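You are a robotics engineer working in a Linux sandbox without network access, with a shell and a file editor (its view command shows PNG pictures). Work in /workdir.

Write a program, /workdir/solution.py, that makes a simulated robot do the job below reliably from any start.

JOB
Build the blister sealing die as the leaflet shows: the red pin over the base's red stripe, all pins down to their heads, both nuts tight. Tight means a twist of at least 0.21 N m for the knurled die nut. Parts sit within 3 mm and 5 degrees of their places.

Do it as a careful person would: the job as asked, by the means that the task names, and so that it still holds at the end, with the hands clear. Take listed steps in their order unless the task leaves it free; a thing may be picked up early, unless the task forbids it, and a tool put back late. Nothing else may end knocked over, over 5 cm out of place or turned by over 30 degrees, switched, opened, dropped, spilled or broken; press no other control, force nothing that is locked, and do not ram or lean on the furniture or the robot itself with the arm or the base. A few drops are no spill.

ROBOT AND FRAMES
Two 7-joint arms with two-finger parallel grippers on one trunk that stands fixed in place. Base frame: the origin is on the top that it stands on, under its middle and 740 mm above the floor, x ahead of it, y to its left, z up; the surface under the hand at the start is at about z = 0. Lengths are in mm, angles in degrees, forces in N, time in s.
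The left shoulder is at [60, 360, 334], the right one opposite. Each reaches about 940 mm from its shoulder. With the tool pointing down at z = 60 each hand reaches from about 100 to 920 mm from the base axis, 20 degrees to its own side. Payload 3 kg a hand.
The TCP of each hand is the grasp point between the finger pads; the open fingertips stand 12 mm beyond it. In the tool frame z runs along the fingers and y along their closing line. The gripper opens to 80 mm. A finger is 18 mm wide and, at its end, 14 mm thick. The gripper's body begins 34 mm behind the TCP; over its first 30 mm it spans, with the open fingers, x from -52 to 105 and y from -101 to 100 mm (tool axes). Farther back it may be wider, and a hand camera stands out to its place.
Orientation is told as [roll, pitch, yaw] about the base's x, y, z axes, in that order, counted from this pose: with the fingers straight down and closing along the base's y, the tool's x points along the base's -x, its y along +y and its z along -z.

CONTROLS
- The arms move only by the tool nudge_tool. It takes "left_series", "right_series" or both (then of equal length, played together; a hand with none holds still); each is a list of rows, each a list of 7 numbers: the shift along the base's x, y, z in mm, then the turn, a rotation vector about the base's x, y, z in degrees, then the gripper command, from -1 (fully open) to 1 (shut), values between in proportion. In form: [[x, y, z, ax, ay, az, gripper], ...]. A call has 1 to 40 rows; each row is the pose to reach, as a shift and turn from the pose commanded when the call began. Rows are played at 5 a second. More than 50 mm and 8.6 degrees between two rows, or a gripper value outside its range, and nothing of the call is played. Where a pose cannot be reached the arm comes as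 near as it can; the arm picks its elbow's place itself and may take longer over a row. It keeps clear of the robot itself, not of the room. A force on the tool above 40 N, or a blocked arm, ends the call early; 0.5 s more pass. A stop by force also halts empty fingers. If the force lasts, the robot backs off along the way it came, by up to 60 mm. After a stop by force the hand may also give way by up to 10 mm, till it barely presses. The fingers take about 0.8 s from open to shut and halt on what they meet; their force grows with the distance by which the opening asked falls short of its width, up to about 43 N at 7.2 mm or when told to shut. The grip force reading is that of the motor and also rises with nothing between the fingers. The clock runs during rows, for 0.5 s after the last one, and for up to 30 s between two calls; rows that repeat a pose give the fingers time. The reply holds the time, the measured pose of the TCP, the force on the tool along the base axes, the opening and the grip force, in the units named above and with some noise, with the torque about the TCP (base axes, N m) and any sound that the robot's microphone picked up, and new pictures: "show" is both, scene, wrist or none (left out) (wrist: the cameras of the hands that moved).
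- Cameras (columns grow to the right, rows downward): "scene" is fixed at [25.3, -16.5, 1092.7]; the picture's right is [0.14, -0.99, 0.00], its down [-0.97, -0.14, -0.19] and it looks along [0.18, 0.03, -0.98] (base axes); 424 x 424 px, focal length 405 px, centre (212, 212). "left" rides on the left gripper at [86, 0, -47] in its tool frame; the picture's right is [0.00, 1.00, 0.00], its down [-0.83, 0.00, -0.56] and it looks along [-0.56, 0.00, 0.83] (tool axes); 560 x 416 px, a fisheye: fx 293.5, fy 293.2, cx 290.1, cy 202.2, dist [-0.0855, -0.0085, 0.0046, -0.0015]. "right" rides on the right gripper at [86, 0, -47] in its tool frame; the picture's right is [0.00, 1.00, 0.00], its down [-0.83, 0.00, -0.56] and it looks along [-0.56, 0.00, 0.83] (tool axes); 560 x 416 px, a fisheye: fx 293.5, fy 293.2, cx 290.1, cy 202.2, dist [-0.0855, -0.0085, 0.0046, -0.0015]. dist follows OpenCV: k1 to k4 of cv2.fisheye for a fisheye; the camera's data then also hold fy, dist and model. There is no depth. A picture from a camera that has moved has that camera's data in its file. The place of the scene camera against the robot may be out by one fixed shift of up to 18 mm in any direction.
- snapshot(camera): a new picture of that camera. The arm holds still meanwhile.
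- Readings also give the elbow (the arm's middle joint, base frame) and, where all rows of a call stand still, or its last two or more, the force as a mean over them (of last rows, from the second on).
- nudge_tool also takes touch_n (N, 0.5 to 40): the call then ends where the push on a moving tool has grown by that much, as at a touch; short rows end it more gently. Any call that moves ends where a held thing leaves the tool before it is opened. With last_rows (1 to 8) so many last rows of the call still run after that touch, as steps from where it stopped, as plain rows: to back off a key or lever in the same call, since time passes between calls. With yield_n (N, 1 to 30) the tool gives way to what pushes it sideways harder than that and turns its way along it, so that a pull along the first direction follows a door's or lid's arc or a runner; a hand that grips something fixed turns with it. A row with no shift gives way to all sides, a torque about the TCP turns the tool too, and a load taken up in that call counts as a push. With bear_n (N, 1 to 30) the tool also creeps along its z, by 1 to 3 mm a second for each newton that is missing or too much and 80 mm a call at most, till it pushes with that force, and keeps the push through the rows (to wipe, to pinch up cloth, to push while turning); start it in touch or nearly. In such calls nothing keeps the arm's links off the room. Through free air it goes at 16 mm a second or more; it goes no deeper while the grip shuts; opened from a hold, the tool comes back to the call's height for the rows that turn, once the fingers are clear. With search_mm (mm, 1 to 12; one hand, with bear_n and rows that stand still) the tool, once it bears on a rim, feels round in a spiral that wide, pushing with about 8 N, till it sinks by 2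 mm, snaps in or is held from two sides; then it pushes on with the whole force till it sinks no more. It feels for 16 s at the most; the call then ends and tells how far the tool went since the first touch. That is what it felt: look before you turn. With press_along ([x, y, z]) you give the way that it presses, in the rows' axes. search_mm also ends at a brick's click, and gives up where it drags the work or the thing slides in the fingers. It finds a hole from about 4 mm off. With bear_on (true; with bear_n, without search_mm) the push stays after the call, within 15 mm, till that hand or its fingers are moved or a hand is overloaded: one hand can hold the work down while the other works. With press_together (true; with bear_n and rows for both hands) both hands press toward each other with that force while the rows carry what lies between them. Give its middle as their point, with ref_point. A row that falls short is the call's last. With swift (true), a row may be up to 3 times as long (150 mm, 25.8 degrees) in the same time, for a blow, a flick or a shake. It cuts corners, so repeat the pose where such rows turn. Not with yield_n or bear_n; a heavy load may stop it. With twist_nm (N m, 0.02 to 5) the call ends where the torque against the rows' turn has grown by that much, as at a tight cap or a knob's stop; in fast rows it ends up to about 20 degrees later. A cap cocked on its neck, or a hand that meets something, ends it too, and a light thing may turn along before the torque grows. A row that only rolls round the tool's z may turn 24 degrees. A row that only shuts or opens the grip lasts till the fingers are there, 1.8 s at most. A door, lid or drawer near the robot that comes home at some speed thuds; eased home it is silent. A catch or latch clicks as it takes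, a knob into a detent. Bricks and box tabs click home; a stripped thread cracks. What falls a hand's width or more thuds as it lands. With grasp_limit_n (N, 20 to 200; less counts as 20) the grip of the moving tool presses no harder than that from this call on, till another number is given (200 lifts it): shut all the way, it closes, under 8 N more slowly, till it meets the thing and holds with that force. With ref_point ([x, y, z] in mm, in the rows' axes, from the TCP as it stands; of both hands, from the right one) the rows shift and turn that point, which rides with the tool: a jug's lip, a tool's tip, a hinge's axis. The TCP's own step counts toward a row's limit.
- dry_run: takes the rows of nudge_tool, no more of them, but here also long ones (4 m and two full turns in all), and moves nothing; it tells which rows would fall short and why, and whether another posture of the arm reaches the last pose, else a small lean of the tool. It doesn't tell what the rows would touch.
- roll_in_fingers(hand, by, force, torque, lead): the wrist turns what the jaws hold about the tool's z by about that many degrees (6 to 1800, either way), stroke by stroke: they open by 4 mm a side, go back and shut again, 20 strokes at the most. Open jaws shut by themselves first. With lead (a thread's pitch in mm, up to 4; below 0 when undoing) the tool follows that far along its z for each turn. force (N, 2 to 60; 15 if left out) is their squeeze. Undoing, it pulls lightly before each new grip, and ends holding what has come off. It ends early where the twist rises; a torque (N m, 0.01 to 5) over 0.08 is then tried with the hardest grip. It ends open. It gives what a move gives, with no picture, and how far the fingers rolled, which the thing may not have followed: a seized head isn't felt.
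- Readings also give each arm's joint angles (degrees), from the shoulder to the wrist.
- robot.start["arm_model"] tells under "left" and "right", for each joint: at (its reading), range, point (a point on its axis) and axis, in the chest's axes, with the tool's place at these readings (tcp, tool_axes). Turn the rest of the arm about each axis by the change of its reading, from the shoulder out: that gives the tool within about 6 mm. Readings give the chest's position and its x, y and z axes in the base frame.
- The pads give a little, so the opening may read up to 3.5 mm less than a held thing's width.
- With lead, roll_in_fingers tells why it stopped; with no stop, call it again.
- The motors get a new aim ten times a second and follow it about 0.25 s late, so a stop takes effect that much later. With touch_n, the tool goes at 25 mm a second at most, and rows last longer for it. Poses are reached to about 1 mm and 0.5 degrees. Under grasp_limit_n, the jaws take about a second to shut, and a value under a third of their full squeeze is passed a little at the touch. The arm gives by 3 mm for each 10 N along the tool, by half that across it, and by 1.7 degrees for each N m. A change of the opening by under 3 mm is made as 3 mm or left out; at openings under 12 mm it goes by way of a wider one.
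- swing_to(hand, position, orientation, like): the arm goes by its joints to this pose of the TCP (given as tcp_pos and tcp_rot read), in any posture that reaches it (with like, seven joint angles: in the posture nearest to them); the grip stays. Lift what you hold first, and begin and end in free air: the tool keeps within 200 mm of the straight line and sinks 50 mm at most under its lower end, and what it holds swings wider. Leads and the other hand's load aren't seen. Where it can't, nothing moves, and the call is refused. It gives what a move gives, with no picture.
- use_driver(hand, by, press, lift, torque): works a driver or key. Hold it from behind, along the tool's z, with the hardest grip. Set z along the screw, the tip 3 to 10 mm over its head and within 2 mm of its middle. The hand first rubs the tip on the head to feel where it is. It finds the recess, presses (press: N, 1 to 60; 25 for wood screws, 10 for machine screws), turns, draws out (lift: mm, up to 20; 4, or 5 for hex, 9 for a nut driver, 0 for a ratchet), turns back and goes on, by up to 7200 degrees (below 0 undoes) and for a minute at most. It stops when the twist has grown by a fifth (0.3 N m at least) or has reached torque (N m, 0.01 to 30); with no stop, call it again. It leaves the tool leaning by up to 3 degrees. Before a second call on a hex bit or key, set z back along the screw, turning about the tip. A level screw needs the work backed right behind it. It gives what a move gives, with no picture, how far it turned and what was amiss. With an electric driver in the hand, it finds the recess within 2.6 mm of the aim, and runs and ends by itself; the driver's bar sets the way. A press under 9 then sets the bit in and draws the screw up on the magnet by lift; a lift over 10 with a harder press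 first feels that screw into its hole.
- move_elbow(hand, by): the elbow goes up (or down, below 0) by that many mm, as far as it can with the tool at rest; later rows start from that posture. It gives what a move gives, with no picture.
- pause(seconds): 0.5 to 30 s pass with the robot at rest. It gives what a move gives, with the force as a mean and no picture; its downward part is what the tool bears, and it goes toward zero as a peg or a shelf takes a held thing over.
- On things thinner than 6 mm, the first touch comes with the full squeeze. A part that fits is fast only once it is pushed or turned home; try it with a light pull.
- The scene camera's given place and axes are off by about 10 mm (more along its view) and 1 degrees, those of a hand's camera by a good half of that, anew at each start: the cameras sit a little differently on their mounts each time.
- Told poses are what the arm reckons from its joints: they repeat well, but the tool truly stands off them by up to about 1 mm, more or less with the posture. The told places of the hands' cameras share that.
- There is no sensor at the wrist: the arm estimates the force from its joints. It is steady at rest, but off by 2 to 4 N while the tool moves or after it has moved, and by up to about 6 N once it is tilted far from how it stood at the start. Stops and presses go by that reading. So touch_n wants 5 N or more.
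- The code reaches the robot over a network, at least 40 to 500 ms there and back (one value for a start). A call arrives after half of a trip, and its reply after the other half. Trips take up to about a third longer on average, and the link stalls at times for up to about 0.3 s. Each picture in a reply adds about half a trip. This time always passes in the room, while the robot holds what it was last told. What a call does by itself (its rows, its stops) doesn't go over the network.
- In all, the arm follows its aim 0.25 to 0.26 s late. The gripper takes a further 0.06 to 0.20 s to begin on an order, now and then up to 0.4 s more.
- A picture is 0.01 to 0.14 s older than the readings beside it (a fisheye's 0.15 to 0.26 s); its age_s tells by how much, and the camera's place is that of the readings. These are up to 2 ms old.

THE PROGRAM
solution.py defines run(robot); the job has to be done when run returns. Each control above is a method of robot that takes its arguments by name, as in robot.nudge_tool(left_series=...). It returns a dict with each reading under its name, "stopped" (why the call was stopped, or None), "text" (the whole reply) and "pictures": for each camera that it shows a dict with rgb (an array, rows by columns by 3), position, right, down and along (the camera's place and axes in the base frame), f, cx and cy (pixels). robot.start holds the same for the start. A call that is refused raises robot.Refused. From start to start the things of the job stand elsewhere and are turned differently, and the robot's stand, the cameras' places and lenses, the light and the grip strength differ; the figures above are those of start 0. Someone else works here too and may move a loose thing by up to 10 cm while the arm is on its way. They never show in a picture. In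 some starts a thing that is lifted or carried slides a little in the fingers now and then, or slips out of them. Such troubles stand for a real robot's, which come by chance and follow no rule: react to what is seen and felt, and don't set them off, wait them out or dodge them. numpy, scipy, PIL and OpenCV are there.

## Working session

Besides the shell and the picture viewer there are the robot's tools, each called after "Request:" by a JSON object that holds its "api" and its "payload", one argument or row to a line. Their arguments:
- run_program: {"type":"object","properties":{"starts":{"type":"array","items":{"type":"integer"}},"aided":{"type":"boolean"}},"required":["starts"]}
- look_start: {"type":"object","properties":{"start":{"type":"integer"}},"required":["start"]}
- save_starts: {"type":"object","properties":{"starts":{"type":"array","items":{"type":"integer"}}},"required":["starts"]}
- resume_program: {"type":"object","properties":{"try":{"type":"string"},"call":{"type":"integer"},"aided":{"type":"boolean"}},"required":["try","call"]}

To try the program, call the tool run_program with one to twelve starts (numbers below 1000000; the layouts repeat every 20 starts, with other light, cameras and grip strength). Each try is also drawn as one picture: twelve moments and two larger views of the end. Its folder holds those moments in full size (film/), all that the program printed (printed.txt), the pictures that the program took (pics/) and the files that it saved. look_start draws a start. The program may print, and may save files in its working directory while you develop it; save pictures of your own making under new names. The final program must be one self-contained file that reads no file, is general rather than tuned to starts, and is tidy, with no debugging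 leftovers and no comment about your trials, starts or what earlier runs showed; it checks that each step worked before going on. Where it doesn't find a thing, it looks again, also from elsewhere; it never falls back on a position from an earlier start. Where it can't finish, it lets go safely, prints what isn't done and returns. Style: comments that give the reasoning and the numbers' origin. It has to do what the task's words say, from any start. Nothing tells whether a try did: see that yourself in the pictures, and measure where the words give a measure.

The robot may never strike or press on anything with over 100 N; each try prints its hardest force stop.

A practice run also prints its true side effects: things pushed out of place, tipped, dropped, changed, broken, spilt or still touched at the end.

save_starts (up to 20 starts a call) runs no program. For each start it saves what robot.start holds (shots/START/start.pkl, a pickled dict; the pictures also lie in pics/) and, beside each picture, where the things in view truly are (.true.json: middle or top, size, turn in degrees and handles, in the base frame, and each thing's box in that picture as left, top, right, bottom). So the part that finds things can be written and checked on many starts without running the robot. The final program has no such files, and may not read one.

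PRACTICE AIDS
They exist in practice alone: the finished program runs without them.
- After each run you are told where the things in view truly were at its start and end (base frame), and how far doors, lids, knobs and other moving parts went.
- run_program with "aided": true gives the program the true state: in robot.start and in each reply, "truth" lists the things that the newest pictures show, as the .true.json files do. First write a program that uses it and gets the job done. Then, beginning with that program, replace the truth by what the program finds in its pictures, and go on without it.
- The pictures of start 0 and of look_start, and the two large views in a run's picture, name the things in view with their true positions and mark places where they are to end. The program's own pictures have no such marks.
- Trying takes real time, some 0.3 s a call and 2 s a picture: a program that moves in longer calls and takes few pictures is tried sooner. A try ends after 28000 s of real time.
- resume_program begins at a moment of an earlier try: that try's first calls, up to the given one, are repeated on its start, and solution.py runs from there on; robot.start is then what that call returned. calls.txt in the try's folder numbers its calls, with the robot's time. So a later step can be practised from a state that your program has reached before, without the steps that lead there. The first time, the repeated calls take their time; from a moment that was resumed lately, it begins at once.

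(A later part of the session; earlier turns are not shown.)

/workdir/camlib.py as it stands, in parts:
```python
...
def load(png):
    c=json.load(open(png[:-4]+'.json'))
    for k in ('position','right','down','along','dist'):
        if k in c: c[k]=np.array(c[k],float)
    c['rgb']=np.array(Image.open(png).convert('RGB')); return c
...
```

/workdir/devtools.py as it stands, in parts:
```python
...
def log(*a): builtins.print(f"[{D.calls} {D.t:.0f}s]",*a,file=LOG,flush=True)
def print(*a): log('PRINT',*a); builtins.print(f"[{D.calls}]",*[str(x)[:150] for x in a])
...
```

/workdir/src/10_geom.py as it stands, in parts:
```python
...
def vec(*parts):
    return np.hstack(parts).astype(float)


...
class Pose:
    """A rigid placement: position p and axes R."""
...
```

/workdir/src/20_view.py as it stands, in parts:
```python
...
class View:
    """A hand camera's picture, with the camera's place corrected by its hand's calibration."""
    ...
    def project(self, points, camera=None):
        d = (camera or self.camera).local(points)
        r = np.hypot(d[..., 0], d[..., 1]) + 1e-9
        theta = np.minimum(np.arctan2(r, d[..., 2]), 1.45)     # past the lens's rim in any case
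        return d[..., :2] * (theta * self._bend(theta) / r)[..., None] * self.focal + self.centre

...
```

```bash
cd /workdir; for n in 1 3 5 6 9 16 17; do echo "== $n"; grep -h " TQ " runs/015_start$n/log.txt | sed 's/^.*TQ //; s/stop.*torque grew by[^n]*n[^n]*nut/STOP nut/; s/turned//; s/ w .*//' | cut -c1-70 | tr '\n' ';'; echo; done; grep -h -i "sound\|crack\|thud\|click" runs/015_*/log.txt | sed 's/nudge.*ez//' | cut -c1-150 | head -20; grep -h END runs/015_*/log.txt
```

```text
== 1
start [38.0] 23.9;-20 0.4  -10.4 STOP nut [37.0];-20 0.5  -19.6 stop  nut [36.0];-20 0.6  -19.9 stop  nut [36.0];-20 0.8  -20.0 stop  nut [36.0];-20 1.1  -20.0 stop  nut [35.0];-30 None  -30.4 stop  nut [35.0];60 None  60.0 stop  nut [74.0];15 None  15.0 stop  nut [89.0];-24 0.3  -23.9 stop  nut [65.0];-24 0.3  -23.6 stop  nut [43.0];-24 0.35  -24.1 stop  nut [38.0];-24 0.4  -12.5 STOP nut [38.0];-24 0.45  -23.6 stop  nut [36.0];-24 0.5  -8.1 STOP nut [36.0];-24 0.6  -23.8 stop  nut [36.0];-24 0.8  -24.0 stop  nut [35.0];
== 3
start [30.0] 33.9;-20 0.4  -2.8 STOP nut [30.0];-20 0.5  -0.9 STOP nut [30.0];-20 0.6  -3.0 STOP nut [30.0];-20 0.8  -19.7 stop  nut [29.0];-20 1.1  -19.7 stop  nut [29.0];-30 None  -29.7 stop  nut [28.0];60 None  59.1 stop  nut [75.0];15 None  15.0 stop  nut [90.0];-24 0.3  -23.7 stop  nut [66.0];-24 0.3  -23.8 STOP nut [43.0];-24 0.35  -14.2 STOP nut [31.0];-24 0.4  -0.4 STOP nut [30.0];-24 0.45  -0.7 STOP nut [30.0];-24 0.5  -1.1 STOP nut [29.0];-24 0.6  -23.7 stop  nut [29.0];-24 0.8  -23.6 stop  nut [28.0];
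== 5
start [-59.0] 25.9;-20 0.4  -19.8 stop  nut [-60.0];-20 0.5  -20.2 stop  nut [-60.0];-20 0.6  -19.8 stop  nut [-60.0];-20 0.8  -20.1 stop  nut [-60.0];-20 1.1  -20.3 stop  nut [-60.0];-30 None  -29.8 stop  nut [-61.0];60 None  58.9 stop  nut [-60.0];15 None  15.8 stop  nut [-60.0];-24 0.3  -0.7 STOP nut [-60.0];-24 0.3  -0.8 STOP nut [-60.0];-24 0.35  -23.7 stop  nut [-60.0];-24 0.4  -24.5 stop  nut [-61.0];-24 0.45  -8.8 STOP nut [-61.0];-24 0.5  -24.2 stop  nut [-61.0];-24 0.6  -23.9 stop  nut [-61.0];-24 0.8  -23.6 stop  nut [-61.0];
== 6
start [-82.0] 32.1;-20 0.4  -4.1 STOP nut [-82.0];-20 0.5  -20.1 stop  nut [-82.0];-20 0.6  -19.8 stop  nut [-83.0];-20 0.8  -19.8 stop  nut [-83.0];-20 1.1  -20.8 stop  nut [-83.0];-30 None  -29.8 stop  nut [-83.0];60 None  59.8 stop  nut [-48.0];15 None  14.7 stop  nut [-33.0];-24 0.3  -23.6 stop  nut [-56.0];-24 0.3  -23.1 STOP nut [-78.0];-24 0.35  -1.8 STOP nut [-80.0];-24 0.4  -4.3 STOP nut [-82.0];-24 0.45  -1.3 STOP nut [-83.0];-24 0.5  -23.8 stop  nut [-83.0];-24 0.6  -23.9 stop  nut [-83.0];-24 0.8  -23.7 stop  nut [-84.0];
== 9
start [-85.0] 40.8;-20 0.4  -3.3 STOP nut [-85.0];-20 0.5  -3.1 STOP nut [-87.0];-20 0.6  -1.6 STOP nut [-88.0];-20 0.8  -18.9 stop  nut [-91.0];-20 1.1  -19.6 stop  nut [-91.0];-30 None  -30.1 stop  nut [-92.0];60 None  59.0 stop  nut [-41.0];15 None  15.0 stop  nut [-25.0];-24 0.3  -24.0 stop  nut [-49.0];-24 0.3  -23.8 stop  nut [-73.0];-24 0.35  -4.5 STOP nut [-77.0];-24 0.4  -7.5 STOP nut [-84.0];-24 0.45  -2.3 STOP nut [-85.0];-24 0.5  -3.0 STOP nut [-88.0];-24 0.6  -1.4 STOP nut [-89.0];-24 0.8  -4.6 STOP nut [-91.0];
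== 16
start [9.0] 39.9;-20 0.4  -19.0 STOP nut [8.0];-20 0.5  -3.2 STOP nut [7.0];-20 0.6  -1.3 STOP nut [6.0];-20 0.8  -19.9 stop  nut [6.0];-20 1.1  -19.7 stop  nut [5.0];-30 None  -30.1 stop  nut [5.0];60 None  59.4 stop  nut [52.0];15 None  14.8 stop  nut [67.0];-24 0.3  -23.6 stop  nut [43.0];-24 0.3  -23.9 stop  nut [20.0];-24 0.35  -9.5 STOP nut [12.0];-24 0.4  -1.4 STOP nut [10.0];-24 0.45  -2.2 STOP nut [8.0];-24 0.5  -1.7 STOP nut [7.0];-24 0.6  -1.5 STOP nut [6.0];-24 0.8  -24.0 stop  nut [5.0];
== 17
start [18.0] 30.0;-20 0.4  -16.9 STOP nut [18.0];-20 0.5  -20.0 stop  nut [17.0];-20 0.6  -19.7 stop  nut [17.0];-20 0.8  -20.0 stop  nut [17.0];-20 1.1  -20.3 stop  nut [17.0];-30 None  -29.9 stop  nut [17.0];60 None  59.9 stop  nut [55.0];15 None  14.8 stop  nut [70.0];-24 0.3  -23.7 stop  nut [46.0];-24 0.3  -22.0 STOP nut [25.0];-24 0.35  -8.2 STOP nut [18.0];-24 0.4  -0.8 STOP nut [18.0];-24 0.45  -1.4 STOP nut [18.0];-24 0.5  -24.1 stop  nut [18.0];-24 0.6  -24.0 stop  nut [18.0];-24 0.8  -23.8 stop  nut [17.0];
[519 930s]       627 STOP stopped in row 10 (left hand): the held thing left the tool; the commanded pose is now the meas heard: thud | stops so far: 
[466 1078s] END cpu 57 MB 194
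[544 1017s] END cpu 190 MB 202
[923 1933s] END cpu 784 MB 201
[514 1115s] END cpu 96 MB 200
[482 1333s] END cpu 57 MB 192
[285 689s] END cpu 275 MB 196
[411 797s] END cpu 170 MB 197
[517 1083s] END cpu 74 MB 193
[481 1080s] END cpu 57 MB 191
[448 1216s] END cpu 57 MB 189
[569 1082s] END cpu 315 MB 199
[445 932s] END cpu 51 MB 189
```

```bash
cd /workdir
for n in 5 8 12; do echo "== $n"; grep -B4 -A2 "passed its limit" runs/015_start$n/log.txt | cut -c1-230| sed 's/stopped in row/row/; s/the force on the tool//; s/ stops so far.*//'; done
```

```text
== 5
[308 494s]      nudge r 1  [250.3  89.  101.6] [ -0.1   0.2 179.5] F [-0.8 -0.8 -0.4] Tz 0.02 w 29.1 q7 -90 ez 607  
[310 495s] fit_held nut 0.85 change [-1.  -0.2  0.2] 0.5deg; world [249.7  89.2  85.4] tilt 0.4 yaw 44.7 truth [251.  89.  94.] tilt 0 yaw -55.0 ERR [-1.3  0.2 -0.6] cpu 0.1
[311 497s]      nudge r 1  [251.3  88.7  93.8] [  0.    0.7 179.5] F [-0.3 -1.6 -1.4] Tz 0.04 w 29.1 q7 -89 ez 604  
[312 498s]      nudge r 2  [251.   88.6  86.9] [  0.1   0.7 179.5] F [-0.3 -1.9  0.6] Tz -0.08 w 29.1 q7 -88 ez 600  
[313 500s]      nudge r 8 {'touch_n': 6} [250.4  88.1  78.7] [  0.    0.7 179.5] F [ 0.8 -0.9  1.4] Tz -0.01 w 28.7 q7 -86 ez 596 STOP row 8 (right hand):  passed its limit at 70 N (the readings are
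[314 505s]      nudge r 20 {'bear_n': 3} [250.   88.   78.2] [ 0.   0.7 29.3] F [ 2.1 -0.5  3.3] Tz 0.11 w 28.7 q7 45 ez 608 
[315 506s]      nudge r 6 {'touch_n': 7} [250.   88.   78.2] [ 0.   0.7 29.2] F [0.3 1.7 0.3] Tz 0.05 w 28.7 q7 45 ez 608 STOP row 5 (right hand):  changed by as much as was asked; the comma stops s
== 8
[269 430s]      nudge l 2  [ 204.6 -129.    92.3] [  -0.1    1.9 -120.5] F [ 1.2 -0.8  0.2] Tz 0.21 w 11.3 q7 -11 ez 562  
[270 432s]      nudge l 7 {'touch_n': 6} [ 205.1 -129.4   79.2] [  -0.1    1.9 -120.4] F [ 2.9 -2.3  2.7] Tz 0.19 w 11.3 q7 -10 ez 555  
[271 434s]      nudge l 4 {'touch_n': 8} [ 205.3 -129.2   68.3] [   0.     2.  -120.5] F [ 2.5 -1.9  3.6] Tz 0.14 w 11.3 q7 -9 ez 549  
[271 434s] lower brass pin ok=True over seat [ 0.7  0.1 -1. ] cpu 0.0
[272 436s]      nudge l 1  [ 204.7 -129.5   70.2] [   0.     1.9 -120.4] F [ 1.4 -1.1  2.2] Tz -0.01 w 21.3 q7 -9 ez 550 STOP row 1 (left hand):  passed its limit at 54 N (the readings are  stops so
[273 437s]      nudge l 3  [ 205.  -129.7   89.5] [   0.     1.9 -120.4] F [ 0.  -1.8  0.9] Tz -0.29 w 24.3 q7 -11 ez 561 
[274 438s]      nudge l 1  [ 204.5 -129.6  115.3] [   0.     1.9 -120.4] F [ 1.8 -2.2  1.5] Tz -0.14 w 24.3 q7 -14 ez 575 
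== 12
[395 695s] fit_held gasket 0.64 change [-0.   1.  -0.1] 0.6deg; world [ 250.2 -127.9   91.4] tilt 0.3 yaw -89.7 truth [ 250.  -129.    90.5] tilt 0 yaw -90.0 ERR [0.2 1.1 0.9] cpu 0.2
[396 696s]      nudge l 1  [ 285.9 -127.2   89.6] [  0.4  -0.5 -90.8] F [ 0.6  1.1 -1.1] Tz -0.13 w 36.5 q7 0 ez 576  
[397 698s]      nudge l 2  [ 285.8 -127.    82.4] [  0.4  -0.5 -90.8] F [ 1.3 -0.1  0.3] Tz -0.11 w 36.5 q7 1 ez 573  
[398 699s]      nudge l 7 {'touch_n': 6} [ 285.9 -128.3   75.1] [  0.3  -1.1 -90.8] F [1.2 1.5 0.8] Tz 0.0 w 36.5 q7 2 ez 568 STOP row 6 (left hand):  changed by as much as was asked; the comman 
[399 706s]      nudge l 3 {'bear_n': 8, 'search_mm': 5, 'press_along': [0, 0, -1]} [ 287.5 -129.5   61.5] [ -0.4   0.  -89.2] F [-0.2  3.   4.9] Tz -0.12 w 36.5 q7 3 ez 559 STOP row 3 (left hand):  
[400 707s]      nudge l 1 {'touch_n': 8} [ 287.4 -129.5   61.4] [ -0.5   0.  -89.3] F [0.3 3.9 7.8] Tz -0.21 w 36.5 q7 3 ez 559 
[400 707s] lower gasket ok=True over seat [ 1.3 -2.3  0.3] cpu 0.0
```

```bash
cd /workdir && for n in 1 3 5 6 9 16 17; do grep -h " TQ " runs/015_start$n/log.txt | sed 's/^.* w //; s/.*start.*//' | tr '\n' ' '; echo; done; for n in 1 3 5 6 9 16 17; do grep -h "roll_" runs/015_start$n/log.txt | sed 's/roll_.*lead...1.25} \[[^]]* \([0-9.]*\) *\] .* ez [0-9]*/z \1/; s/stops so far[^|]*|//; s/STOP the twist at the wrist rose to the torque asked for/STOP/; s/fingers rolled//; s/| strokes//' | cut -c1-60| tr '\n' ';'; echo; done; grep -h "lower nut" -B4 runs/015_start{1,3,6,9,16,17}/log.txt | grep "touch_n': 6" | cut -c1-175 | sed 's/nudge//; s/Tz.*STOP/STOP/'
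```

```text
 28.6 29.2 29.2 28.6 29.2 29.2 28.6 28.6 28.6 28.6 29.2 28.6 29.2 28.6 28.9 29.2 
 28.6 28.6 28.8 29.1 29.3 29.3 28.6 28.6 28.6 28.6 28.6 28.6 28.6 28.6 28.8 29.3 
 28.7 29.3 29.1 28.7 29.4 29.4 29.3 29.0 28.9 29.0 28.7 29.1 28.7 28.9 29.3 29.4 
 28.9 28.9 29.4 28.6 29.1 29.1 28.6 28.6 28.6 28.6 28.6 28.6 28.6 28.6 29.1 29.4 
 28.4 28.4 28.4 29.2 29.0 29.0 28.4 28.4 28.4 28.4 28.4 28.4 28.4 28.4 28.4 28.6 
 28.6 28.6 28.6 29.0 29.2 29.2 28.6 28.6 28.6 28.6 28.6 28.6 28.6 28.6 28.6 28.8 
 28.6 29.3 29.3 28.6 29.3 29.3 28.6 28.6 28.6 28.6 28.6 28.6 28.8 28.6 29.3 29.5 
[333 583s]      z 75.4  : 1040.0 : 7;[334 646s]      z 71.4  : 900.0 : 6;[335 671s]      z 70.8 STOP : 87.0 : 3;[381 802s]      z   : 1080.0 : 7;[382 865s]      z 73.6  : 900.0 : 6;[383 942s]      z 73.3 STOP : 270.0 : 9;
[364 620s]      z 75.4  : 1090.0 : 7;[365 683s]      z 73.6  : 900.0 : 6;[366 705s]      z  STOP : 21.0 : 2;[425 868s]      z 77.5  : 1080.0 : 7;[426 931s]      z 73.9  : 900.0 : 6;[427 952s]      z 73.8 STOP : 11.0 : 2;
[326 587s]      z    : 1080.0 : 7;[327 651s]      z 71.4   : 900.0 : 6;[328 672s]      z 71.2 STOP  : 11.0 : 2;[407 876s]      z 78.2   : 1090.0 : 7;[408 938s]      z 75.6   : 890.0 : 6;[409 959s]      z 74.8 STOP  : 21.0 : 2;
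[318 504s]      z 77.2  : 1080.0 : 7;[319 565s]      z 73.7  : 900.0 : 6;[320 630s]      z 75.8  : 721.0 : 6;[321 691s]      z 77.3 STOP : 409.0 : 6;[369 831s]      z 74.6  : 1090.0 : 7;[370 893s]      z 70.8  : 900.0 : 6;[371 962s]      z 71.6  : 721.0 : 6;[372 1025s]      z 71.3  : 534.0 : 7;[373 1090s]      z 71.8  : 841.0 : 7;
[320 518s]      z 75.2  : 1080.0 : 7;[321 582s]      z 72.5  : 900.0 : 6;[322 604s]      z 71.8 STOP : 21.0 : 2;[370 741s]      z 73.4  : 1080.0 : 7;[371 806s]      z   : 910.0 : 6;[372 828s]      z 69.5 STOP : 21.0 : 2;
[392 697s]      z 78.5  : 1080.0 : 7;[393 760s]      z 76.3  : 900.0 : 6;[394 783s]      z 75.5 STOP : 42.0 : 2;[442 920s]      z 76.6  : 1080.0 : 7;[443 984s]      z 72.4  : 900.0 : 6;[444 1022s]      z 71.9 STOP : 222.0 : 4;
[324 570s]      z 79.1  : 1090.0 : 7;[325 632s]      z 76.5  : 900.0 : 6;[326 702s]      z 78.5  : 900.0 : 6;[327 772s]      z 81.2  : 900.0 : 6;[328 849s]      z   : 790.0 : 7;[409 1058s]      z 75.5  : 1080.0 : 7;[410 1121s]      z 72.9  : 900.0 : 6;[411 1190s]      z 71.5  : 702.0 : 6;[412 1218s]      z 71.2 STOP : 123.0 : 3;
[320 498s]       l 8 {'touch_n': 6} [246.6  39.9  79.8] [  0.2  -0.4 -30.1] F [-0.9  2.4  3.3] STOP stopped in row 7 (left hand): the force o
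[367 715s]       l 8 {'touch_n': 6} [ 250.2 -199.9   79.9] [  0.1  -9.7 -75.2] F [2.8 1.7 1.5] STOP stopped in row 7 (left hand): the force on
[351 536s]       l 8 {'touch_n': 6} [300.1 -97.3  80.2] [  0.1  -0.2 -30.1] F [ 0.  -0.6  2.7] STOP stopped in row 8 (left hand): the force on 
[411 778s]       r 8 {'touch_n': 6} [302.  138.4  82.3] [ -0.3   0.3 179.7] F [ 0.3 -2.1 -0.4] STOP stopped in row 7 (right hand): the force 
[305 420s]       l 8 {'touch_n': 6} [ 299.3 -197.8   79.5] [ -0.1  -0.9 -30.7] F [0.4 0.9 0.1] STOP stopped in row 7 (left hand): the force on
[356 743s]       r 8 {'touch_n': 6} [300.3  38.5  79.9] [   0.3   -0.7 -179.1] F [ 0.3 -3.1 -0.7] STOP stopped in row 7 (right hand): the fo
[307 434s]       l 8 {'touch_n': 6} [ 299.3 -197.2   78.9] [ -0.1   0.5 -30.3] F [1.1 1.2 2.7] STOP stopped in row 8 (left hand): the force on
[357 655s]       r 8 {'touch_n': 6} [301.3  38.6  78.2] [  0.3   0.7 179.9] F [ 0.8 -1.3 -4.1] STOP stopped in row 7 (right hand): the force
[379 613s]       l 8 {'touch_n': 6} [ 299.4 -147.9   81.6] [  0.    0.5 -30.4] F [ 1.4 -1.3  1.2] STOP stopped in row 8 (left hand): the forc
[429 834s]       r 8 {'touch_n': 6} [301.1  89.1  79.5] [ -0.3   0.5 179.8] F [ 0.6  0.1 -1.6] STOP stopped in row 7 (right hand): the force
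[311 484s]       l 8 {'touch_n': 6} [298.7 -97.8  82.3] [  0.    0.5 -30.4] F [-1.2  2.4 -0.4] STOP stopped in row 7 (left hand): the force o
[396 971s]       r 8 {'touch_n': 6} [299.5 138.   77.4] [  0.1   0.1 179.5] F [ 0.9  0.5 -0.1] STOP stopped in row 7 (right hand): the force 
```

```bash
cd /workdir && cat > lg.sh <<'E'
#!/bin/sh
# lg.sh run from to : compact log between call numbers
awk -v a=$2 -v b=$3 'match($0,/^\[[0-9]+/){n=substr($0,2,RLENGTH-1)+0} n>=a&&n<=b' runs/$1/log.txt | sed -E 's/stopped in row/row/; s/the force on the tool//; s/ stops so far.*//; s/ cpu [0-9.]+//; s/\((left|right) hand\)://; s/changed by as much.*/touch/; s/ Tz [-0-9.]+//; s/ q7 [-0-9]+ ez [0-9]+//; s/nudge //; s/ [0-9]+s\]/]/; s/ +/ /g; s/\[ /[/g; s/; the commanded.*//' | cut -c1-${4:-200}
E
chmod +x lg.sh; grep -n "slipped" runs/015_*/log.txt | cut -c1-100; for x in "2 150 166" "3 57 71" "16 160 174" "19 88 101"; do set -- $x; echo "== $1"; ./lg.sh 015_start$1 $2 $3 | tail -9; done
```

```text
runs/015_start11/log.txt:243:[278 446s] PRINT the brass pin slipped out of the fingers
runs/015_start12/log.txt:116:[145 260s] PRINT the brass pin slipped out of the fingers
runs/015_start12/log.txt:458:[519 930s] PRINT the brass pin slipped out of the fingers
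runs/015_start16/log.txt:148:[173 284s] PRINT the gasket slipped out of the fingers
runs/015_start19/log.txt:84:[100 164s] PRINT the spacer slipped out of the fingers
runs/015_start2/log.txt:141:[165 299s] PRINT the gasket slipped out of the fingers
runs/015_start3/log.txt:58:[70 134s] PRINT the spacer slipped out of the fingers
== 2
[159] l 1 [266.7 -364.4 72.4] [0.1 -5.4 -90.4] F [1.9 0.1 0.8] w 48.7 head pan, tilt: [-3.9, 59.7]
[160] l 1 [267. -364.5 59.5] [0.1 -5.4 -90.4] F [1.3 -1.3 0.9] w 48.7 head pan, tilt: [-3.9, 59.7]
[161] l 8 {'touch_n': 7} [267. -363.8 27.8] [0.1 -5.4 -90.4] F [1.6 -2.2 2.1] w 48.7 head pan, tilt: [-3.9, 59.7]
[162] l 1 [267.1 -363.7 27.4] [0.1 -5.4 -90.4] F [1.7 -2.1 2.1] w 36.6 head pan, tilt: [-3.9, 59.7]
[163] l 3 [267.4 -363.9 47.7] [0.2 -5.4 -90.3] F [1.8 -1.8 -0.9] w 36.6 head pan, tilt: [-3.9, 59.7]
[164] l 2 [267.3 -363.7 81.2] [0.2 -5.4 -90.4] F [2. -1.7 -0.9] w 36.6 head pan, tilt: [-3.9, 59.7]
[165] l 11 [287.4 -27.4 106.5] [0.2 -5.6 -90.3] F [2.3 -2.4 1. ] w 0.0 STOP row 11 the held thing left the tool
[165] PRINT the gasket slipped out of the fingers
[166] l 16 [489.6 198.9 380.2] [0. 5.1 0. ] F [-0.4 -1.7 -0.7] w 80.0 head pan, tilt: [-3.9, 59.7]
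== 3
[64] fit_turned spacer 0.63 [411.2 -180.7 4.8] tilt 0.0 yaw 0.0 truth [410. -181. 18.] tilt 0 yaw -83.0 ERR [1.2 0.3 0.8]
[65] plan spacer at [411.2 -180.7 4.8] tilt 0.0 yaw 0.0 -> left cost -0.6+0.0 grasp [411.2 -180.7 30.8] rpy [0. 0. -105.] place [301.9 -97. 38.9] rpy [0. 0. -104.7] short 0.0 
[66] l 1 [410.8 -181.2 75.7] [0.1 0.1 -105.1] F [-0.6 0.1 1.9] w 33.9 
[67] l 1 [411.3 -180.6 63.6] [0.1 0.1 -105.1] F [0.4 1.1 2. ] w 33.9 
[68] l 8 {'touch_n': 7} [410.7 -180.4 30.6] [0.1 0.1 -105.1] F [-0.5 0.3 1.6] w 33.9 
[69] l 1 [410.9 -180.5 31.6] [0.1 0.1 -105.1] F [-0.3 1. 1.4] w 21.0 
[70] l 3 [410.8 -180.7 50.5] [0.1 0.1 -105.1] F [-0.7 -0.5 -0.4] w 0.0 STOP row 3 the held thing left the tool
[70] PRINT the spacer slipped out of the fingers
[71] l 1 [410.9 -180.7 77.6] [0.3 0. -105.2] F [-0.4 -0.3 0.5] w 79.9 
== 16
[167] l 1 [317.1 -365.7 74. ] [0.1 -5. -90.5] F [-0.6 -2.5 0.2] w 48.8 
[168] l 1 [317.6 -365. 61.3] [0.1 -5. -90.5] F [-0.9 -1.1 1. ] w 48.8 
[169] l 8 {'touch_n': 7} [317.1 -365.3 28.8] [0.1 -5. -90.5] F [-1.9 2.3 3.9] w 48.8 
[170] l 1 [317.4 -365.7 29.9] [0.1 -5. -90.5] F [0.1 0.9 4.4] w 36.2 
[171] l 3 [317.6 -365. 49.3] [0.2 -5. -90.5] F [0.8 0.5 0.3] w 36.2 
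[172] l 2 [317.4 -364.9 81.8] [0.2 -4.9 -90.5] F [0.2 1.5 -2.3] w 36.2 
[173] l 10 [349. -136.4 109.3] [0.1 -5.3 -90.6] F [0.7 -1. 2. ] w 8.0 STOP row 7 the held thing left the tool
[173] PRINT the gasket slipped out of the fingers
[174] l 16 [490.2 200.7 381. ] [-0.3 5. 0. ] F [-1.2 -1.2 1.4] w 80.0 
== 19
[94] plan spacer at [399.5 -312.4 6.3] tilt 0.0 yaw 0.0 -> left cost -0.4+0.7 grasp [399.5 -312.4 32.3] rpy [-0. -10. -75.] place [301.8 38.9 39.3] rpy [0. -10. -15.3] short 0.0 
[95] l 1 [399.9 -312.1 76.9] [0. -9.9 -75.2] F [0.4 0.6 1.6] w 34.1 
[96] l 1 [400. -312. 64.7] [0. -9.9 -75.2] F [-1.3 0.3 1.8] w 34.1 
[97] l 8 {'touch_n': 7} [400.4 -312.4 32.2] [0. -9.9 -75.2] F [-0.1 0.9 2. ] w 34.1 
[98] l 1 [400.5 -312.4 32.3] [0.1 -9.9 -75.2] F [-0.1 0.9 1.9] w 21.1 
[99] l 3 [400.6 -312.4 52.2] [0. -9.9 -75.2] F [-1.4 0. 0.7] w 21.1 
[100] l 2 [400.3 -312.2 91.2] [0. -9.9 -75.2] F [0.2 0.4 -0.5] w 0.0 STOP row 2 the held thing left the tool
[100] PRINT the spacer slipped out of the fingers
[101] l 20 [490.5 200.5 380.1] [-0.1 5.2 0. ] F [-0.1 0. 0.4] w 80.0 
```

```bash
cd /workdir && cat > rv.py <<'E'
# load the views of a run: views(run) -> list of View with .meta
from dev import *
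import json,os
def views(run,lo=0,hi=9999):
    f=open(f'/workdir/runs/{run}/views.pkl','rb'); M=[]
    while True:
        try: M.append(pickle.load(f))
        except EOFError: break
    P=[p for p in sorted(glob.glob(f'/workdir/runs/{run}/pics/*.png')) if not os.path.basename(p).startswith('000')]
    assert len(P)==len(M),(len(P),len(M))
    out=[]
    for m,p in zip(M,P):
        if not lo<=m['call']<=hi: continue
        j=json.load(open(p[:-4]+'.json')); j['rgb']=np.array(Image.open(p).convert('RGB'))
        v=View(j,Pose(m['p'],m['R']),m['width'],m['mount']); v.meta=m; v.file=p; out.append(v)
    return out
def crop(v,point,size=60,out=240):
    u=v.project(vec(point)[None])[0]; im=cv2.getRectSubPix(v.rgb,(size,size),(float(u[0]),float(u[1])))
    return cv2.resize(im,(out,out),interpolation=cv2.INTER_CUBIC)
E
ls runs/015_start2/pics | head -5; ls runs/015_start2/film; sed -n 1,40p t8.py | head -20; ./lg.sh 015_start2 166 222 | grep -v "^\[[0-9]*\] [lr] " | cut -c1-220 | head -40
```

```text
000_left.json
000_left.png
000_right.json
000_right.png
000_scene.json
00_0s.png
01_26s.png
02_62s.png
03_91s.png
04_132s.png
05_165s.png
06_230s.png
07_285s.png
08_372s.png
09_468s.png
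10_690s.png
11_797s.png
from dev import *
L=loadrun('/workdir/runs/009_start0/data.pkl')
K={'spacer':DIE_SPACER,'cavity':CAVITY_PLATE,'gasket':GASKET,'nut':DIE_NUT}
def tpose(t,k):
    if k.shape is PLATE: return Pose(vec(t['centre'][:2],t['foot_top_z'][1]),turn(UP,t['yaw']))
    return Pose(vec(t['centre'])-k.shape.middle)
def near(e,k,p):
    n={'brass pin':'brass','red pin':'red'}.get(k.name,k.name.split()[0])
    c=[t for t in e['truth'] if n in t['name']]
    return tpose(min(c,key=lambda t:length(vec(t['centre'])-p)),k) if c else None
ims=[]
for i,e in enumerate(L):
    w=e['tag'].split()
    if len(w)<2: continue
    k=K.get(w[0],BRASS_PIN if i<51 else RED_PIN); v=e['v']; t=near(e,k,v.tool.p); t0=time.time()
    if t is None or 52<i<56: continue
    if w[1]=='hover':
        fl=Heights([],4 if k in(DIE_SPACER,DIE_NUT) else 0)
        s,p=fit_plate([v],k,t.shifted([3,-2,0])) if k.shape is PLATE else fit_turned([v],k,fl,t.p+[3,-2,0],14,1.0)
        if k.shape is PLATE: print('   other way',[round(scored_fit([v],k,t@Pose([d,0,0],turn(UP,w_)),(6,6,3,1,1,3),reaches=WIDE_REACHES)[0],2) for w_,d in((180,0),(0,25),(0,50))])
[185] find_turned brass pin 0.79@[351 -57 18]/0 0.70@[402 192 16]/0 0.51@[413 266 6]/83 0.41@[275 204 12]/27 0.30@[264 386 11]/93 0.25@[262 -437 10]/93
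[185] find_turned red pin 0.42@[52 91 4]/101
[185] find_turned nut 0.82@[359 -315 11]/0 0.81@[362 -260 10]/0 0.21@[243 596 10]/48
[185] take_stock 
 leaflet [437.2 -46.3 0. ] tilt 0.0 yaw -91.7
 tray [362.7 -239.2 12. ] tilt 0.0 yaw 87.4
 rack [359.8 219.6 30. ] tilt 0.0 yaw -90.1
 base [249.4 -29.3 12.4] tilt 0.0 yaw -90.2
 brass pin [394.9 264.8 3.9] tilt 83.2 az 3 yaw 68.3
 brass pin [350.9 -57. -0.2] tilt 0.0 yaw 0.0
 gasket [121.5 -34.4 11.2] tilt 4.3 az -179 yaw -96.3
 red pin [84.7 85. -1.8] tilt 0.0 yaw 0.0
 nut [362. -260.2 2.1] tilt 0.0 yaw 0.0
 brass pin [401.8 192. -1.6] tilt 0.0 yaw 0.0
 nut [359.4 -315. 2.5] tilt 0.0 yaw 0.0
 
[186] dry right hand would fall short: row 10, 11, 12, 13, 14, 15 (row 10: the arm would meet the robot's body; short by 24.0 mm and 6.0 degrees; another posture of the arm reaches
[187] dry right hand would fall short: row 10, 11, 12 (row 10: the arm would meet the robot's body; short by 24.0 mm and 6.0 degrees; no clear posture reaches the last pose from he
[190] dry left hand would fall short: row 10, 11, 12, 13, 14 (row 10: the arm would meet the robot's body; short by 21.0 mm and 2.0 degrees; another posture of the arm reaches the 
[191] dry left hand would fall short: row 10, 11, 12 (row 10: the arm would meet the robot's body; short by 21.0 mm and 2.0 degrees; no clear posture reaches the last pose from her
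[192] dry left hand would fall short: row 10, 11, 12, 13, 14, 15 (row 10: the arm would meet the robot's body; short by 40.0 mm and 5.0 degrees; another posture of the arm reaches 
[193] dry left hand would fall short: row 10, 11, 12 (row 10: the arm would meet the robot's body; short by 40.0 mm and 5.0 degrees; no clear posture reaches the last pose from her
[195] dry right hand would fall short: row 10, 11, 12, 13, 14, 15 (row 10: the arm would meet the robot's body; short by 20.0 mm and 2.0 degrees; another posture of the arm reaches
[196] dry right hand would fall short: row 10, 11, 12 (row 10: the arm would meet the robot's body; short by 20.0 mm and 2.0 degrees; no clear posture reaches the last pose from he
[197] dry right hand would fall short: row 10, 11, 12, 13, 14, 15 (row 10: the arm would meet the robot's body; short by 19.0 mm and 2.0 degrees; another posture of the arm reaches
[198] dry right hand would fall short: row 10, 11, 12 (row 10: the arm would meet the robot's body; short by 19.0 mm and 2.0 degrees; no clear posture reaches the last pose from he
[200] dry left hand would fall short: row 10, 11, 12, 13, 14 (row 10: the arm would meet the robot's body; short by 21.0 mm and 2.0 degrees; another posture of the arm reaches the 
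[201] dry left hand would fall short: row 10, 11, 12 (row 10: the arm would meet the robot's body; short by 21.0 mm and 2.0 degrees; no clear posture reaches the last pose from her
[202] dry left hand would fall short: row 10, 11, 12, 13, 14, 15 (row 10: the arm would meet the robot's body; short by 29.0 mm and 4.0 degrees; another posture of the arm reaches 
[203] dry left hand would fall short: row 10, 11, 12 (row 10: the arm would meet the robot's body; short by 29.0 mm and 4.0 degrees; no clear posture reaches the last pose from her
[205] dry right hand would fall short: row 10, 11, 12, 13, 14 (row 10: the arm would meet the robot's body; short by 16.0 mm and 2.0 degrees; another posture of the arm reaches the
[206] dry right hand would fall short: row 10, 11, 12 (row 10: the arm would meet the robot's body; short by 16.0 mm and 2.0 degrees; no clear posture reaches the last pose from he
[207] dry right hand would fall short: row 10, 11, 12, 13, 14, 15 (row 10: the arm would meet the robot's body; short by 19.0 mm and 2.0 degrees; another posture of the arm reaches
[208] dry right hand would fall short: row 10, 11, 12 (row 10: the arm would meet the robot's body; short by 19.0 mm and 2.0 degrees; no clear posture reaches the last pose from he
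[210] dry left hand would fall short: row 10, 11, 12, 13, 14 (row 10: the arm would meet the robot's body; short by 21.0 mm and 2.0 degrees; another posture of the arm reaches the 
[211] dry left hand would fall short: row 10, 11, 12 (row 10: the arm would meet the robot's body; short by 21.0 mm and 2.0 degrees; no clear posture reaches the last pose from her
[212] dry left hand would fall short: row 10, 11, 12, 13, 14, 15 (row 10: the arm would meet the robot's body; short by 29.0 mm and 4.0 degrees; another posture of the arm reaches 
[213] dry left hand would fall short: row 10, 11, 12 (row 10: the arm would meet the robot's body; short by 29.0 mm and 4.0 degrees; no clear posture reaches the last pose from her
[215] dry right hand would fall short: row 10, 11, 12, 13, 14 (row 10: the arm would meet the robot's body; short by 16.0 mm and 2.0 degrees; another posture of the arm reaches the
[216] dry right hand would fall short: row 10, 11, 12 (row 10: the arm would meet the robot's body; short by 16.0 mm and 2.0 degrees; no clear posture reaches the last pose from he
```

```bash
cd /workdir && sed -i 's/s\/; the commanded.\*\/\//s\/; the commanded.*\/\/; s\/head pan, tilt.*\/\//' lg.sh; ls runs/015_start2/pics | sed -n '8,14p;40,46p'; cat runs/015_start2/pics/$(ls runs/015_start2/pics | grep json | sed -n 10p) | cut -c1-600; python - <<'E'
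from PIL import Image
ims=[Image.open(f'/workdir/runs/015_start{n}/film.png').crop((0,600,1280,1000)) for n in (2,8,11)]
W=Image.new('RGB',(1280,1200))
for k,i in enumerate(ims): W.paste(i,(0,400*k))
W.save('/workdir/v/a.png')
E
```

```text
007_left.png
011_left.json
011_left.png
015_left.json
015_left.png
022_right.json
022_right.png
079_left.png
083_left.json
083_left.png
096_left.json
096_left.png
106_left.json
106_left.png
{"position": [238.1, -21.5, 250.1], "right": [-0.0017, 1.0, 0.0012], "down": [0.9874, 0.0015, 0.1583], "along": [0.1583, 0.0014, -0.9874], "f": 293.5, "cx": 290.1, "cy": 202.2, "fy": 293.2, "dist": [-0.0855, -0.0085, 0.0046, -0.0015], "model": "fisheye", "age_s": 0.203}
```

View /workdir/v/a.png

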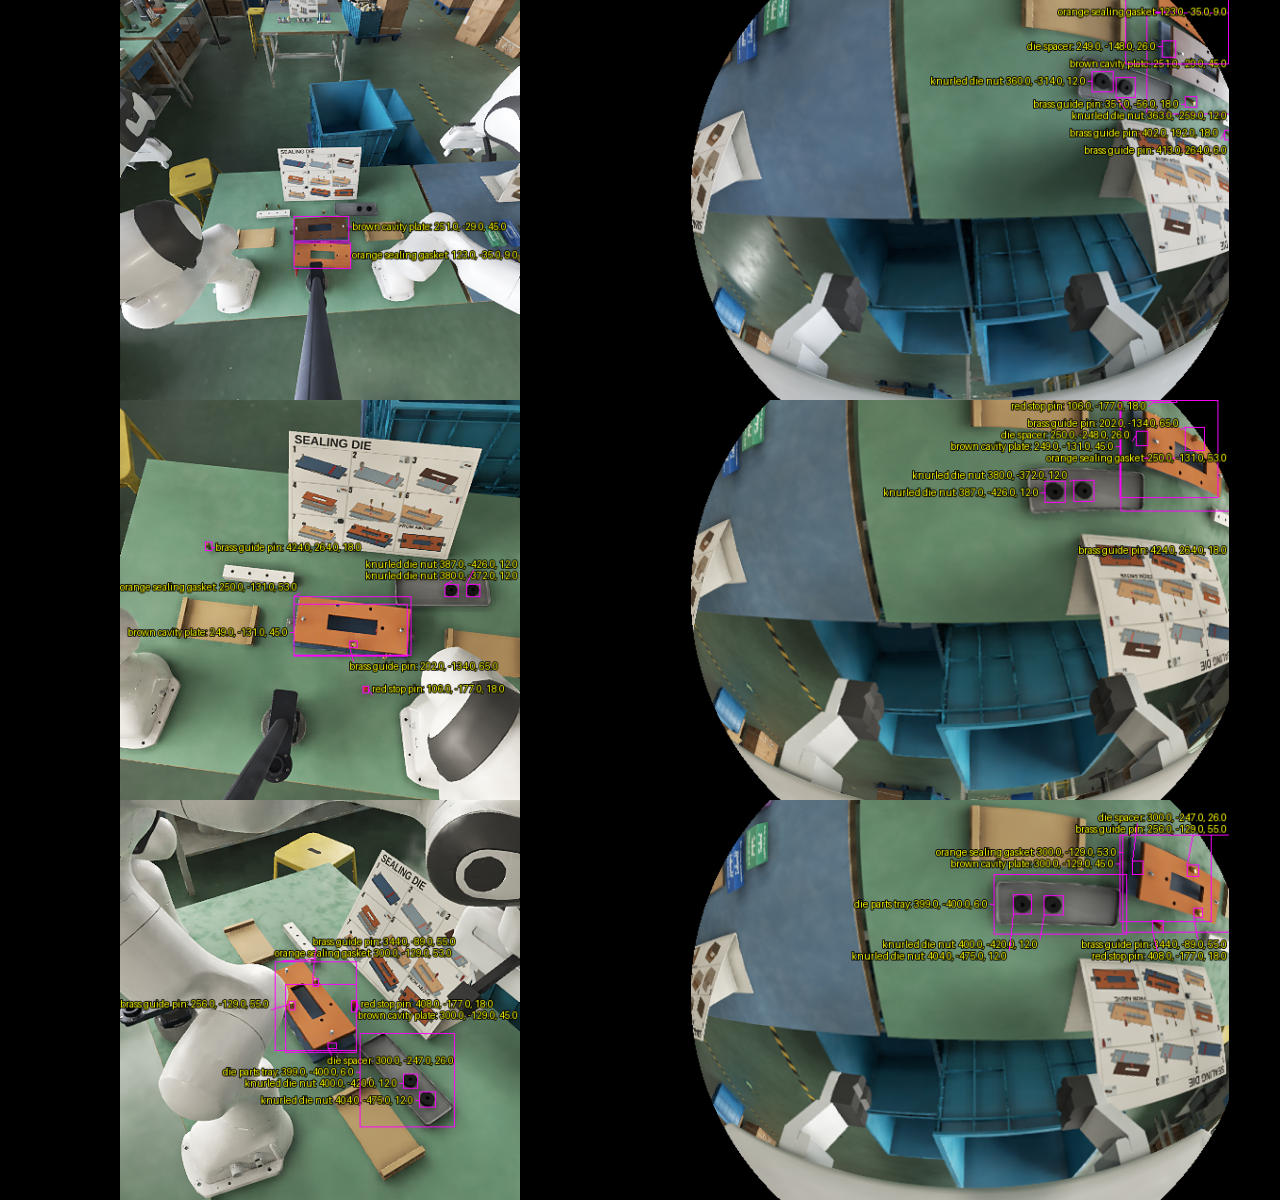

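```bash
cd /workdir && ./lg.sh 015_start8 84 93 | grep -v "^\[[0-9]*\] [lr] "; echo ...; ./lg.sh 015_start8 254 345 230| grep -v "^\[[0-9]*\] [lr] \|^ [ltrb][era][ayc]*[efk]\|^ base\|^ nut\|find_turned nut\|find_turned red" | head -50
```

```text
[84] fit_seated spacer n=1 0.52 off [0.2 -0.3 0.8] tilt 0.0 truth [249. -248. 26.] tilt 0 yaw -97.0 ERR [-0.3 0.4 1.7]
[85] plan spacer at [372.9 -322.4 3.9] tilt 0.0 yaw 0.0 -> left cost 0.3+0.0 grasp [372.9 -322.4 29.9] rpy [0. 0. -105.] place [248.6 -11.3 38.9] rpy [0. 0. -105.] short 0.0 
[92] fit_turned spacer 0.36 [372.4 -322.8 4.3] tilt 0.0 yaw 0.0 truth [358. -280. 18.] tilt 0 yaw -83.0 ERR [14.4 -42.8 0.3]
[92] PRINT the spacer is not where it was seen
...
[255] fit_turned brass pin 0.76 [421.1 217.6 1.7] tilt 0.0 yaw 0.0 truth [422. 217. 18.] tilt 0 yaw -113.0 ERR [-0.9 0.6 1.7]
[256] plan brass pin at [421.1 217.6 1.7] tilt 0.0 yaw 0.0 -> left cost -0.6+0.0 grasp [421.1 217.6 33.7] rpy [0. 0. -60.] place [204.5 -129.2 69.9] rpy [0. 0. -120.] short 0.0 
[267] fit_held brass pin 0.77 change [-0.9 -0.1 -0.4] 1.3deg; world [203.7 -129.2 76.1] tilt 1.1 yaw -60.2 truth [204. -130. 92.] tilt 0 yaw -173.0 ERR [-0. 1. 2.]
[271] lower brass pin ok=True over seat [0.7 0.1 -1. ]
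[276] fit_seated brass pin n=1 0.24 off [-0.1 -0.1 17.8] tilt 0.0 truth [202. -134. 65.] tilt 26 yaw -179.0 ERR [2.5 4.6 8.7]
[292] fit_seated brass pin n=5 0.20 off [-0. -0.5 10.5] tilt 0.0 truth [202. -134. 65.] tilt 26 yaw -179.0 ERR [2.5 4.2 1.5]
[292] PRINT the brass pin did not stay on its seat
[313] find_turned brass pin 0.80@[422 264 20]/0 0.40@[273 -553 16]/44 0.34@[268 283 18]/46 0.33@[200 -546 17]/40 0.27@[261 115 19]/96 0.27@[199 115 20]/94
[313] take_stock 
 tray [375.3 -350.2 12. ] tilt 0.0 yaw 98.6
 brass pin [279.3 -563.8 3.3] tilt 43.6 az 119 yaw 14.0
 red pin [103.4 -177.4 -0.7] tilt 0.0 yaw 0.0
 brass pin [422.4 264.1 2.1] tilt 0.0 yaw 0.0
 
[314] plan brass pin at [279.3 -563.8 3.3] tilt 43.6 az 119 yaw 14.0 -> right cost 0.8+2.9 grasp [270.5 -548. 31.1] rpy [0. 10. -60.9] place [287.4 -86.2 69.2] rpy [-0. 53.6 155.8] short 4.3 
[321] fit_turned brass pin 0.28 [279.4 -563.8 1.8] tilt 42.5 az 121 yaw 14.7 truth [198. -225. 18.] tilt 90 yaw 53.0 ERR [75.1 -328.4 -2.9]
[321] PRINT the brass pin is not where it was seen
[341] find_turned brass pin 0.89@[422 265 19]/0 0.43@[259 292 6]/98 0.40@[219 591 15]/45 0.34@[261 -562 6]/79 0.33@[234 523 20]/0 0.31@[261 107 4]/85
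[341] take_stock 
 tray [377.1 -351.2 12. ] tilt 0.0 yaw -81.7
 brass pin [277. 290.5 8.9] tilt 97.9 az 177 yaw -178.3
 red pin [103.4 -178.9 -1.8] tilt 0.0 yaw 0.0
 brass pin [422.3 264.5 1.3] tilt 0.0 yaw 0.0
 
[341] PRINT no way was found to take the brass pin
```

```bash
cd /workdir && ./lg.sh 015_start11 170 182 | grep -v "^\[[0-9]*\] [lr] "; echo ...; ./lg.sh 015_start11 272 278; ./lg.sh 015_start11 279 345 230| grep -v "^\[[0-9]*\] [lr] \|^ [ltrb][era][ayc]*[efk]\|^ base\|^ nut\|find_turned nut\|find_turned red" | head -30; python - <<'E'
from rv import *
for run,lo,hi in (('015_start11',279,300),('015_start8',270,330)):
    for v in views(run,lo,hi): print(v.meta['call'],v.meta['who'][-2:],[(t['centre'],t['tilt']) for t in v.meta['truth'] if 'brass' in t['name']])
E
```

```text
[171] fit_seated gasket n=1 0.91 off [-0.5 0.1 0.6] tilt 0.1 truth [300. -129. 55.5] tilt 0 yaw -90.0 ERR [-0.5 0.5 0.3]
[174] plan brass pin at [224.2 706.3 1.5] tilt 36.3 az -109 yaw -3.5 -> left cost 0.7+0.8 grasp [219.2 691.6 27.3] rpy [-0. -10. 71.1] place [252.8 -128.3 68.1] rpy [0. 26.3 -169.1] short 2.4 
[180] fit_turned brass pin 0.05 [219.2 711.9 2. ] tilt 41.5 az -107 yaw -3.9 truth [237. 44. 18.] tilt 0 yaw -5.0 ERR [-21.4 656.5 -2.5]
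[180] PRINT the brass pin is not where it was seen
...
[272] plan brass pin at [582.3 127.8 1.1] tilt 0.0 yaw 0.0 -> left cost 0.5+0.6 grasp [582.3 127.8 33.1] rpy [0. -30. -60.] place [343.2 -168.4 70.1] rpy [0. -30. -105.4] short 0.5 
[273] l 1 [582.8 128.1 78. ] [-0.2 -29.9 -60.1] F [-0.3 0.6 0.8] w 24.1 
[274] l 1 [582.4 128.3 64.9] [-0.2 -30. -60.1] F [-0.5 0.5 1.2] w 24.1 
[275] l 9 {'touch_n': 7} [582.3 127.8 33.3] [-0.2 -29.9 -60.1] F [-0.5 0.8 1.4] w 24.1 
[276] l 1 [582.2 127.9 33.2] [-0.2 -29.9 -60.1] F [-0.7 0.6 1.4] w 11.3 
[277] l 3 [582.4 128.1 53.2] [-0.2 -29.9 -60.1] F [-0.5 0.8 0.9] w 11.3 
[278] l 4 [582.4 128.4 148.8] [-0.2 -29.9 -60. ] F [0.7 0.3 -0.2] w 0.0 STOP row 4 the held thing left the tool
[278] PRINT the brass pin slipped out of the fingers
[300] find_turned brass pin 0.47@[322 -550 18]/44 0.37@[242 285 20]/38 0.36@[321 286 18]/35 0.33@[234 -547 18]/35 0.27@[184 530 13]/34 0.26@[310 -372 21]/102
[300] take_stock 
 tray [395.1 -399.2 12. ] tilt 0.0 yaw -86.9
 brass pin [326.3 -561.9 5.6] tilt 44.4 az 112 yaw 6.7
 red pin [408.4 -176.5 -0.3] tilt 0.0 yaw 0.0
 
[301] plan brass pin at [326.3 -561.9 5.6] tilt 44.4 az 112 yaw 6.7 -> right cost 0.5+2.1 grasp [319.4 -544.9 29.5] rpy [0. 0. -67.9] place [340.8 -166.7 67.2] rpy [0. 44.4 140.6] short 3.3 
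[308] fit_turned brass pin 0.33 [329. -563.7 4.9] tilt 45.7 az 113 yaw 7.6 truth [256. -129. 55.] tilt 0 yaw -77.0 ERR [67.9 -422.8 -37.5]
[308] PRINT the brass pin is not where it was seen
[328] find_turned brass pin 0.40@[244 687 17]/49 0.37@[236 587 15]/48 0.33@[312 286 15]/96 0.32@[235 537 15]/41 0.31@[312 -538 21]/47 0.30@[249 625 18]/0
[328] take_stock 
 tray [398.4 -399.3 12. ] tilt 0.0 yaw -86.2
 brass pin [241.4 700.1 5.1] tilt 49.4 az -81 yaw 1.4
 red pin [407. -177. -0.5] tilt 0.0 yaw 0.0
 
[329] plan brass pin at [241.4 700.1 5.1] tilt 49.4 az -81 yaw 1.4 -> left cost 0.5+1.6 grasp [244.6 680.5 25.9] rpy [0. -10. 99.3] place [340.4 -169. 66.8] rpy [-0. 39.4 -168.3] short 3.8 
[336] fit_turned brass pin 0.16 [228.1 703.6 33.4] tilt 180.0 az -108 yaw -36.9 truth [344. -89. 55.] tilt 0 yaw -8.0 ERR [-115.9 792.6 -39.6]
[336] PRINT the brass pin is not where it was seen
282 ['survey_views', 'views_from'] [([619.0, 141.0, 6.0], 90), ([256.0, -129.0, 55.0], 0), ([344.0, -89.0, 55.0], 0)]
285 ['survey_views', 'views_from'] [([619.0, 141.0, 6.0], 90), ([256.0, -129.0, 55.0], 0), ([344.0, -89.0, 55.0], 0)]
288 ['survey_views', 'views_from'] [([619.0, 141.0, 6.0], 90), ([256.0, -129.0, 55.0], 0), ([344.0, -89.0, 55.0], 0)]
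294 ['survey_views', 'views_from'] [([619.0, 141.0, 6.0], 90), ([256.0, -129.0, 55.0], 0), ([344.0, -89.0, 55.0], 0)]
297 ['survey_views', 'views_from'] [([619.0, 141.0, 6.0], 90), ([256.0, -129.0, 55.0], 0), ([344.0, -89.0, 55.0], 0)]
300 ['survey_views', 'views_from'] [([619.0, 141.0, 6.0], 90), ([256.0, -129.0, 55.0], 0), ([344.0, -89.0, 55.0], 0)]
276 ['next_action', 'install'] [([424.0, 264.0, 18.0], 0), ([198.0, -225.0, 18.0], 90), ([202.0, -134.0, 65.0], 26)]
280 ['views_of_die', 'views_from'] [([424.0, 264.0, 18.0], 0), ([198.0, -225.0, 18.0], 90), ([202.0, -134.0, 65.0], 26)]
283 ['views_of_die', 'views_from'] [([424.0, 264.0, 18.0], 0), ([198.0, -225.0, 18.0], 90), ([202.0, -134.0, 65.0], 26)]
286 ['views_of_die', 'views_from'] [([424.0, 264.0, 18.0], 0), ([198.0, -225.0, 18.0], 90), ([202.0, -134.0, 65.0], 26)]
289 ['views_of_die', 'views_from'] [([424.0, 264.0, 18.0], 0), ([198.0, -225.0, 18.0], 90), ([202.0, -134.0, 65.0], 26)]
292 ['views_of_die', 'views_from'] [([424.0, 264.0, 18.0], 0), ([198.0, -225.0, 18.0], 90), ([202.0, -134.0, 65.0], 26)]
295 ['survey_views', 'views_from'] [([424.0, 264.0, 18.0], 0), ([198.0, -225.0, 18.0], 90), ([202.0, -134.0, 65.0], 26)]
298 ['survey_views', 'views_from'] [([424.0, 264.0, 18.0], 0), ([198.0, -225.0, 18.0], 90), ([202.0, -134.0, 65.0], 26)]
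301 ['survey_views', 'views_from'] [([424.0, 264.0, 18.0], 0), ([198.0, -225.0, 18.0], 90), ([202.0, -134.0, 65.0], 26)]
307 ['survey_views', 'views_from'] [([424.0, 264.0, 18.0], 0), ([198.0, -225.0, 18.0], 90), ([202.0, -134.0, 65.0], 26)]
310 ['survey_views', 'views_from'] [([424.0, 264.0, 18.0], 0), ([198.0, -225.0, 18.0], 90), ([202.0, -134.0, 65.0], 26)]
313 ['survey_views', 'views_from'] [([424.0, 264.0, 18.0], 0), ([198.0, -225.0, 18.0], 90), ([202.0, -134.0, 65.0], 26)]
318 ['install', 'approach'] [([424.0, 264.0, 18.0], 0), ([198.0, -225.0, 18.0], 90), ([202.0, -134.0, 65.0], 26)]
321 ['install', 'approach'] [([424.0, 264.0, 18.0], 0), ([198.0, -225.0, 18.0], 90), ([202.0, -134.0, 65.0], 26)]
324 ['survey_views', 'views_from'] [([424.0, 264.0, 18.0], 0), ([198.0, -225.0, 18.0], 90), ([202.0, -134.0, 65.0], 26)]
327 ['survey_views', 'views_from'] [([424.0, 264.0, 18.0], 0), ([198.0, -225.0, 18.0], 90), ([202.0, -134.0, 65.0], 26)]
330 ['survey_views', 'views_from'] [([424.0, 264.0, 18.0], 0), ([198.0, -225.0, 18.0], 90), ([202.0, -134.0, 65.0], 26)]
```

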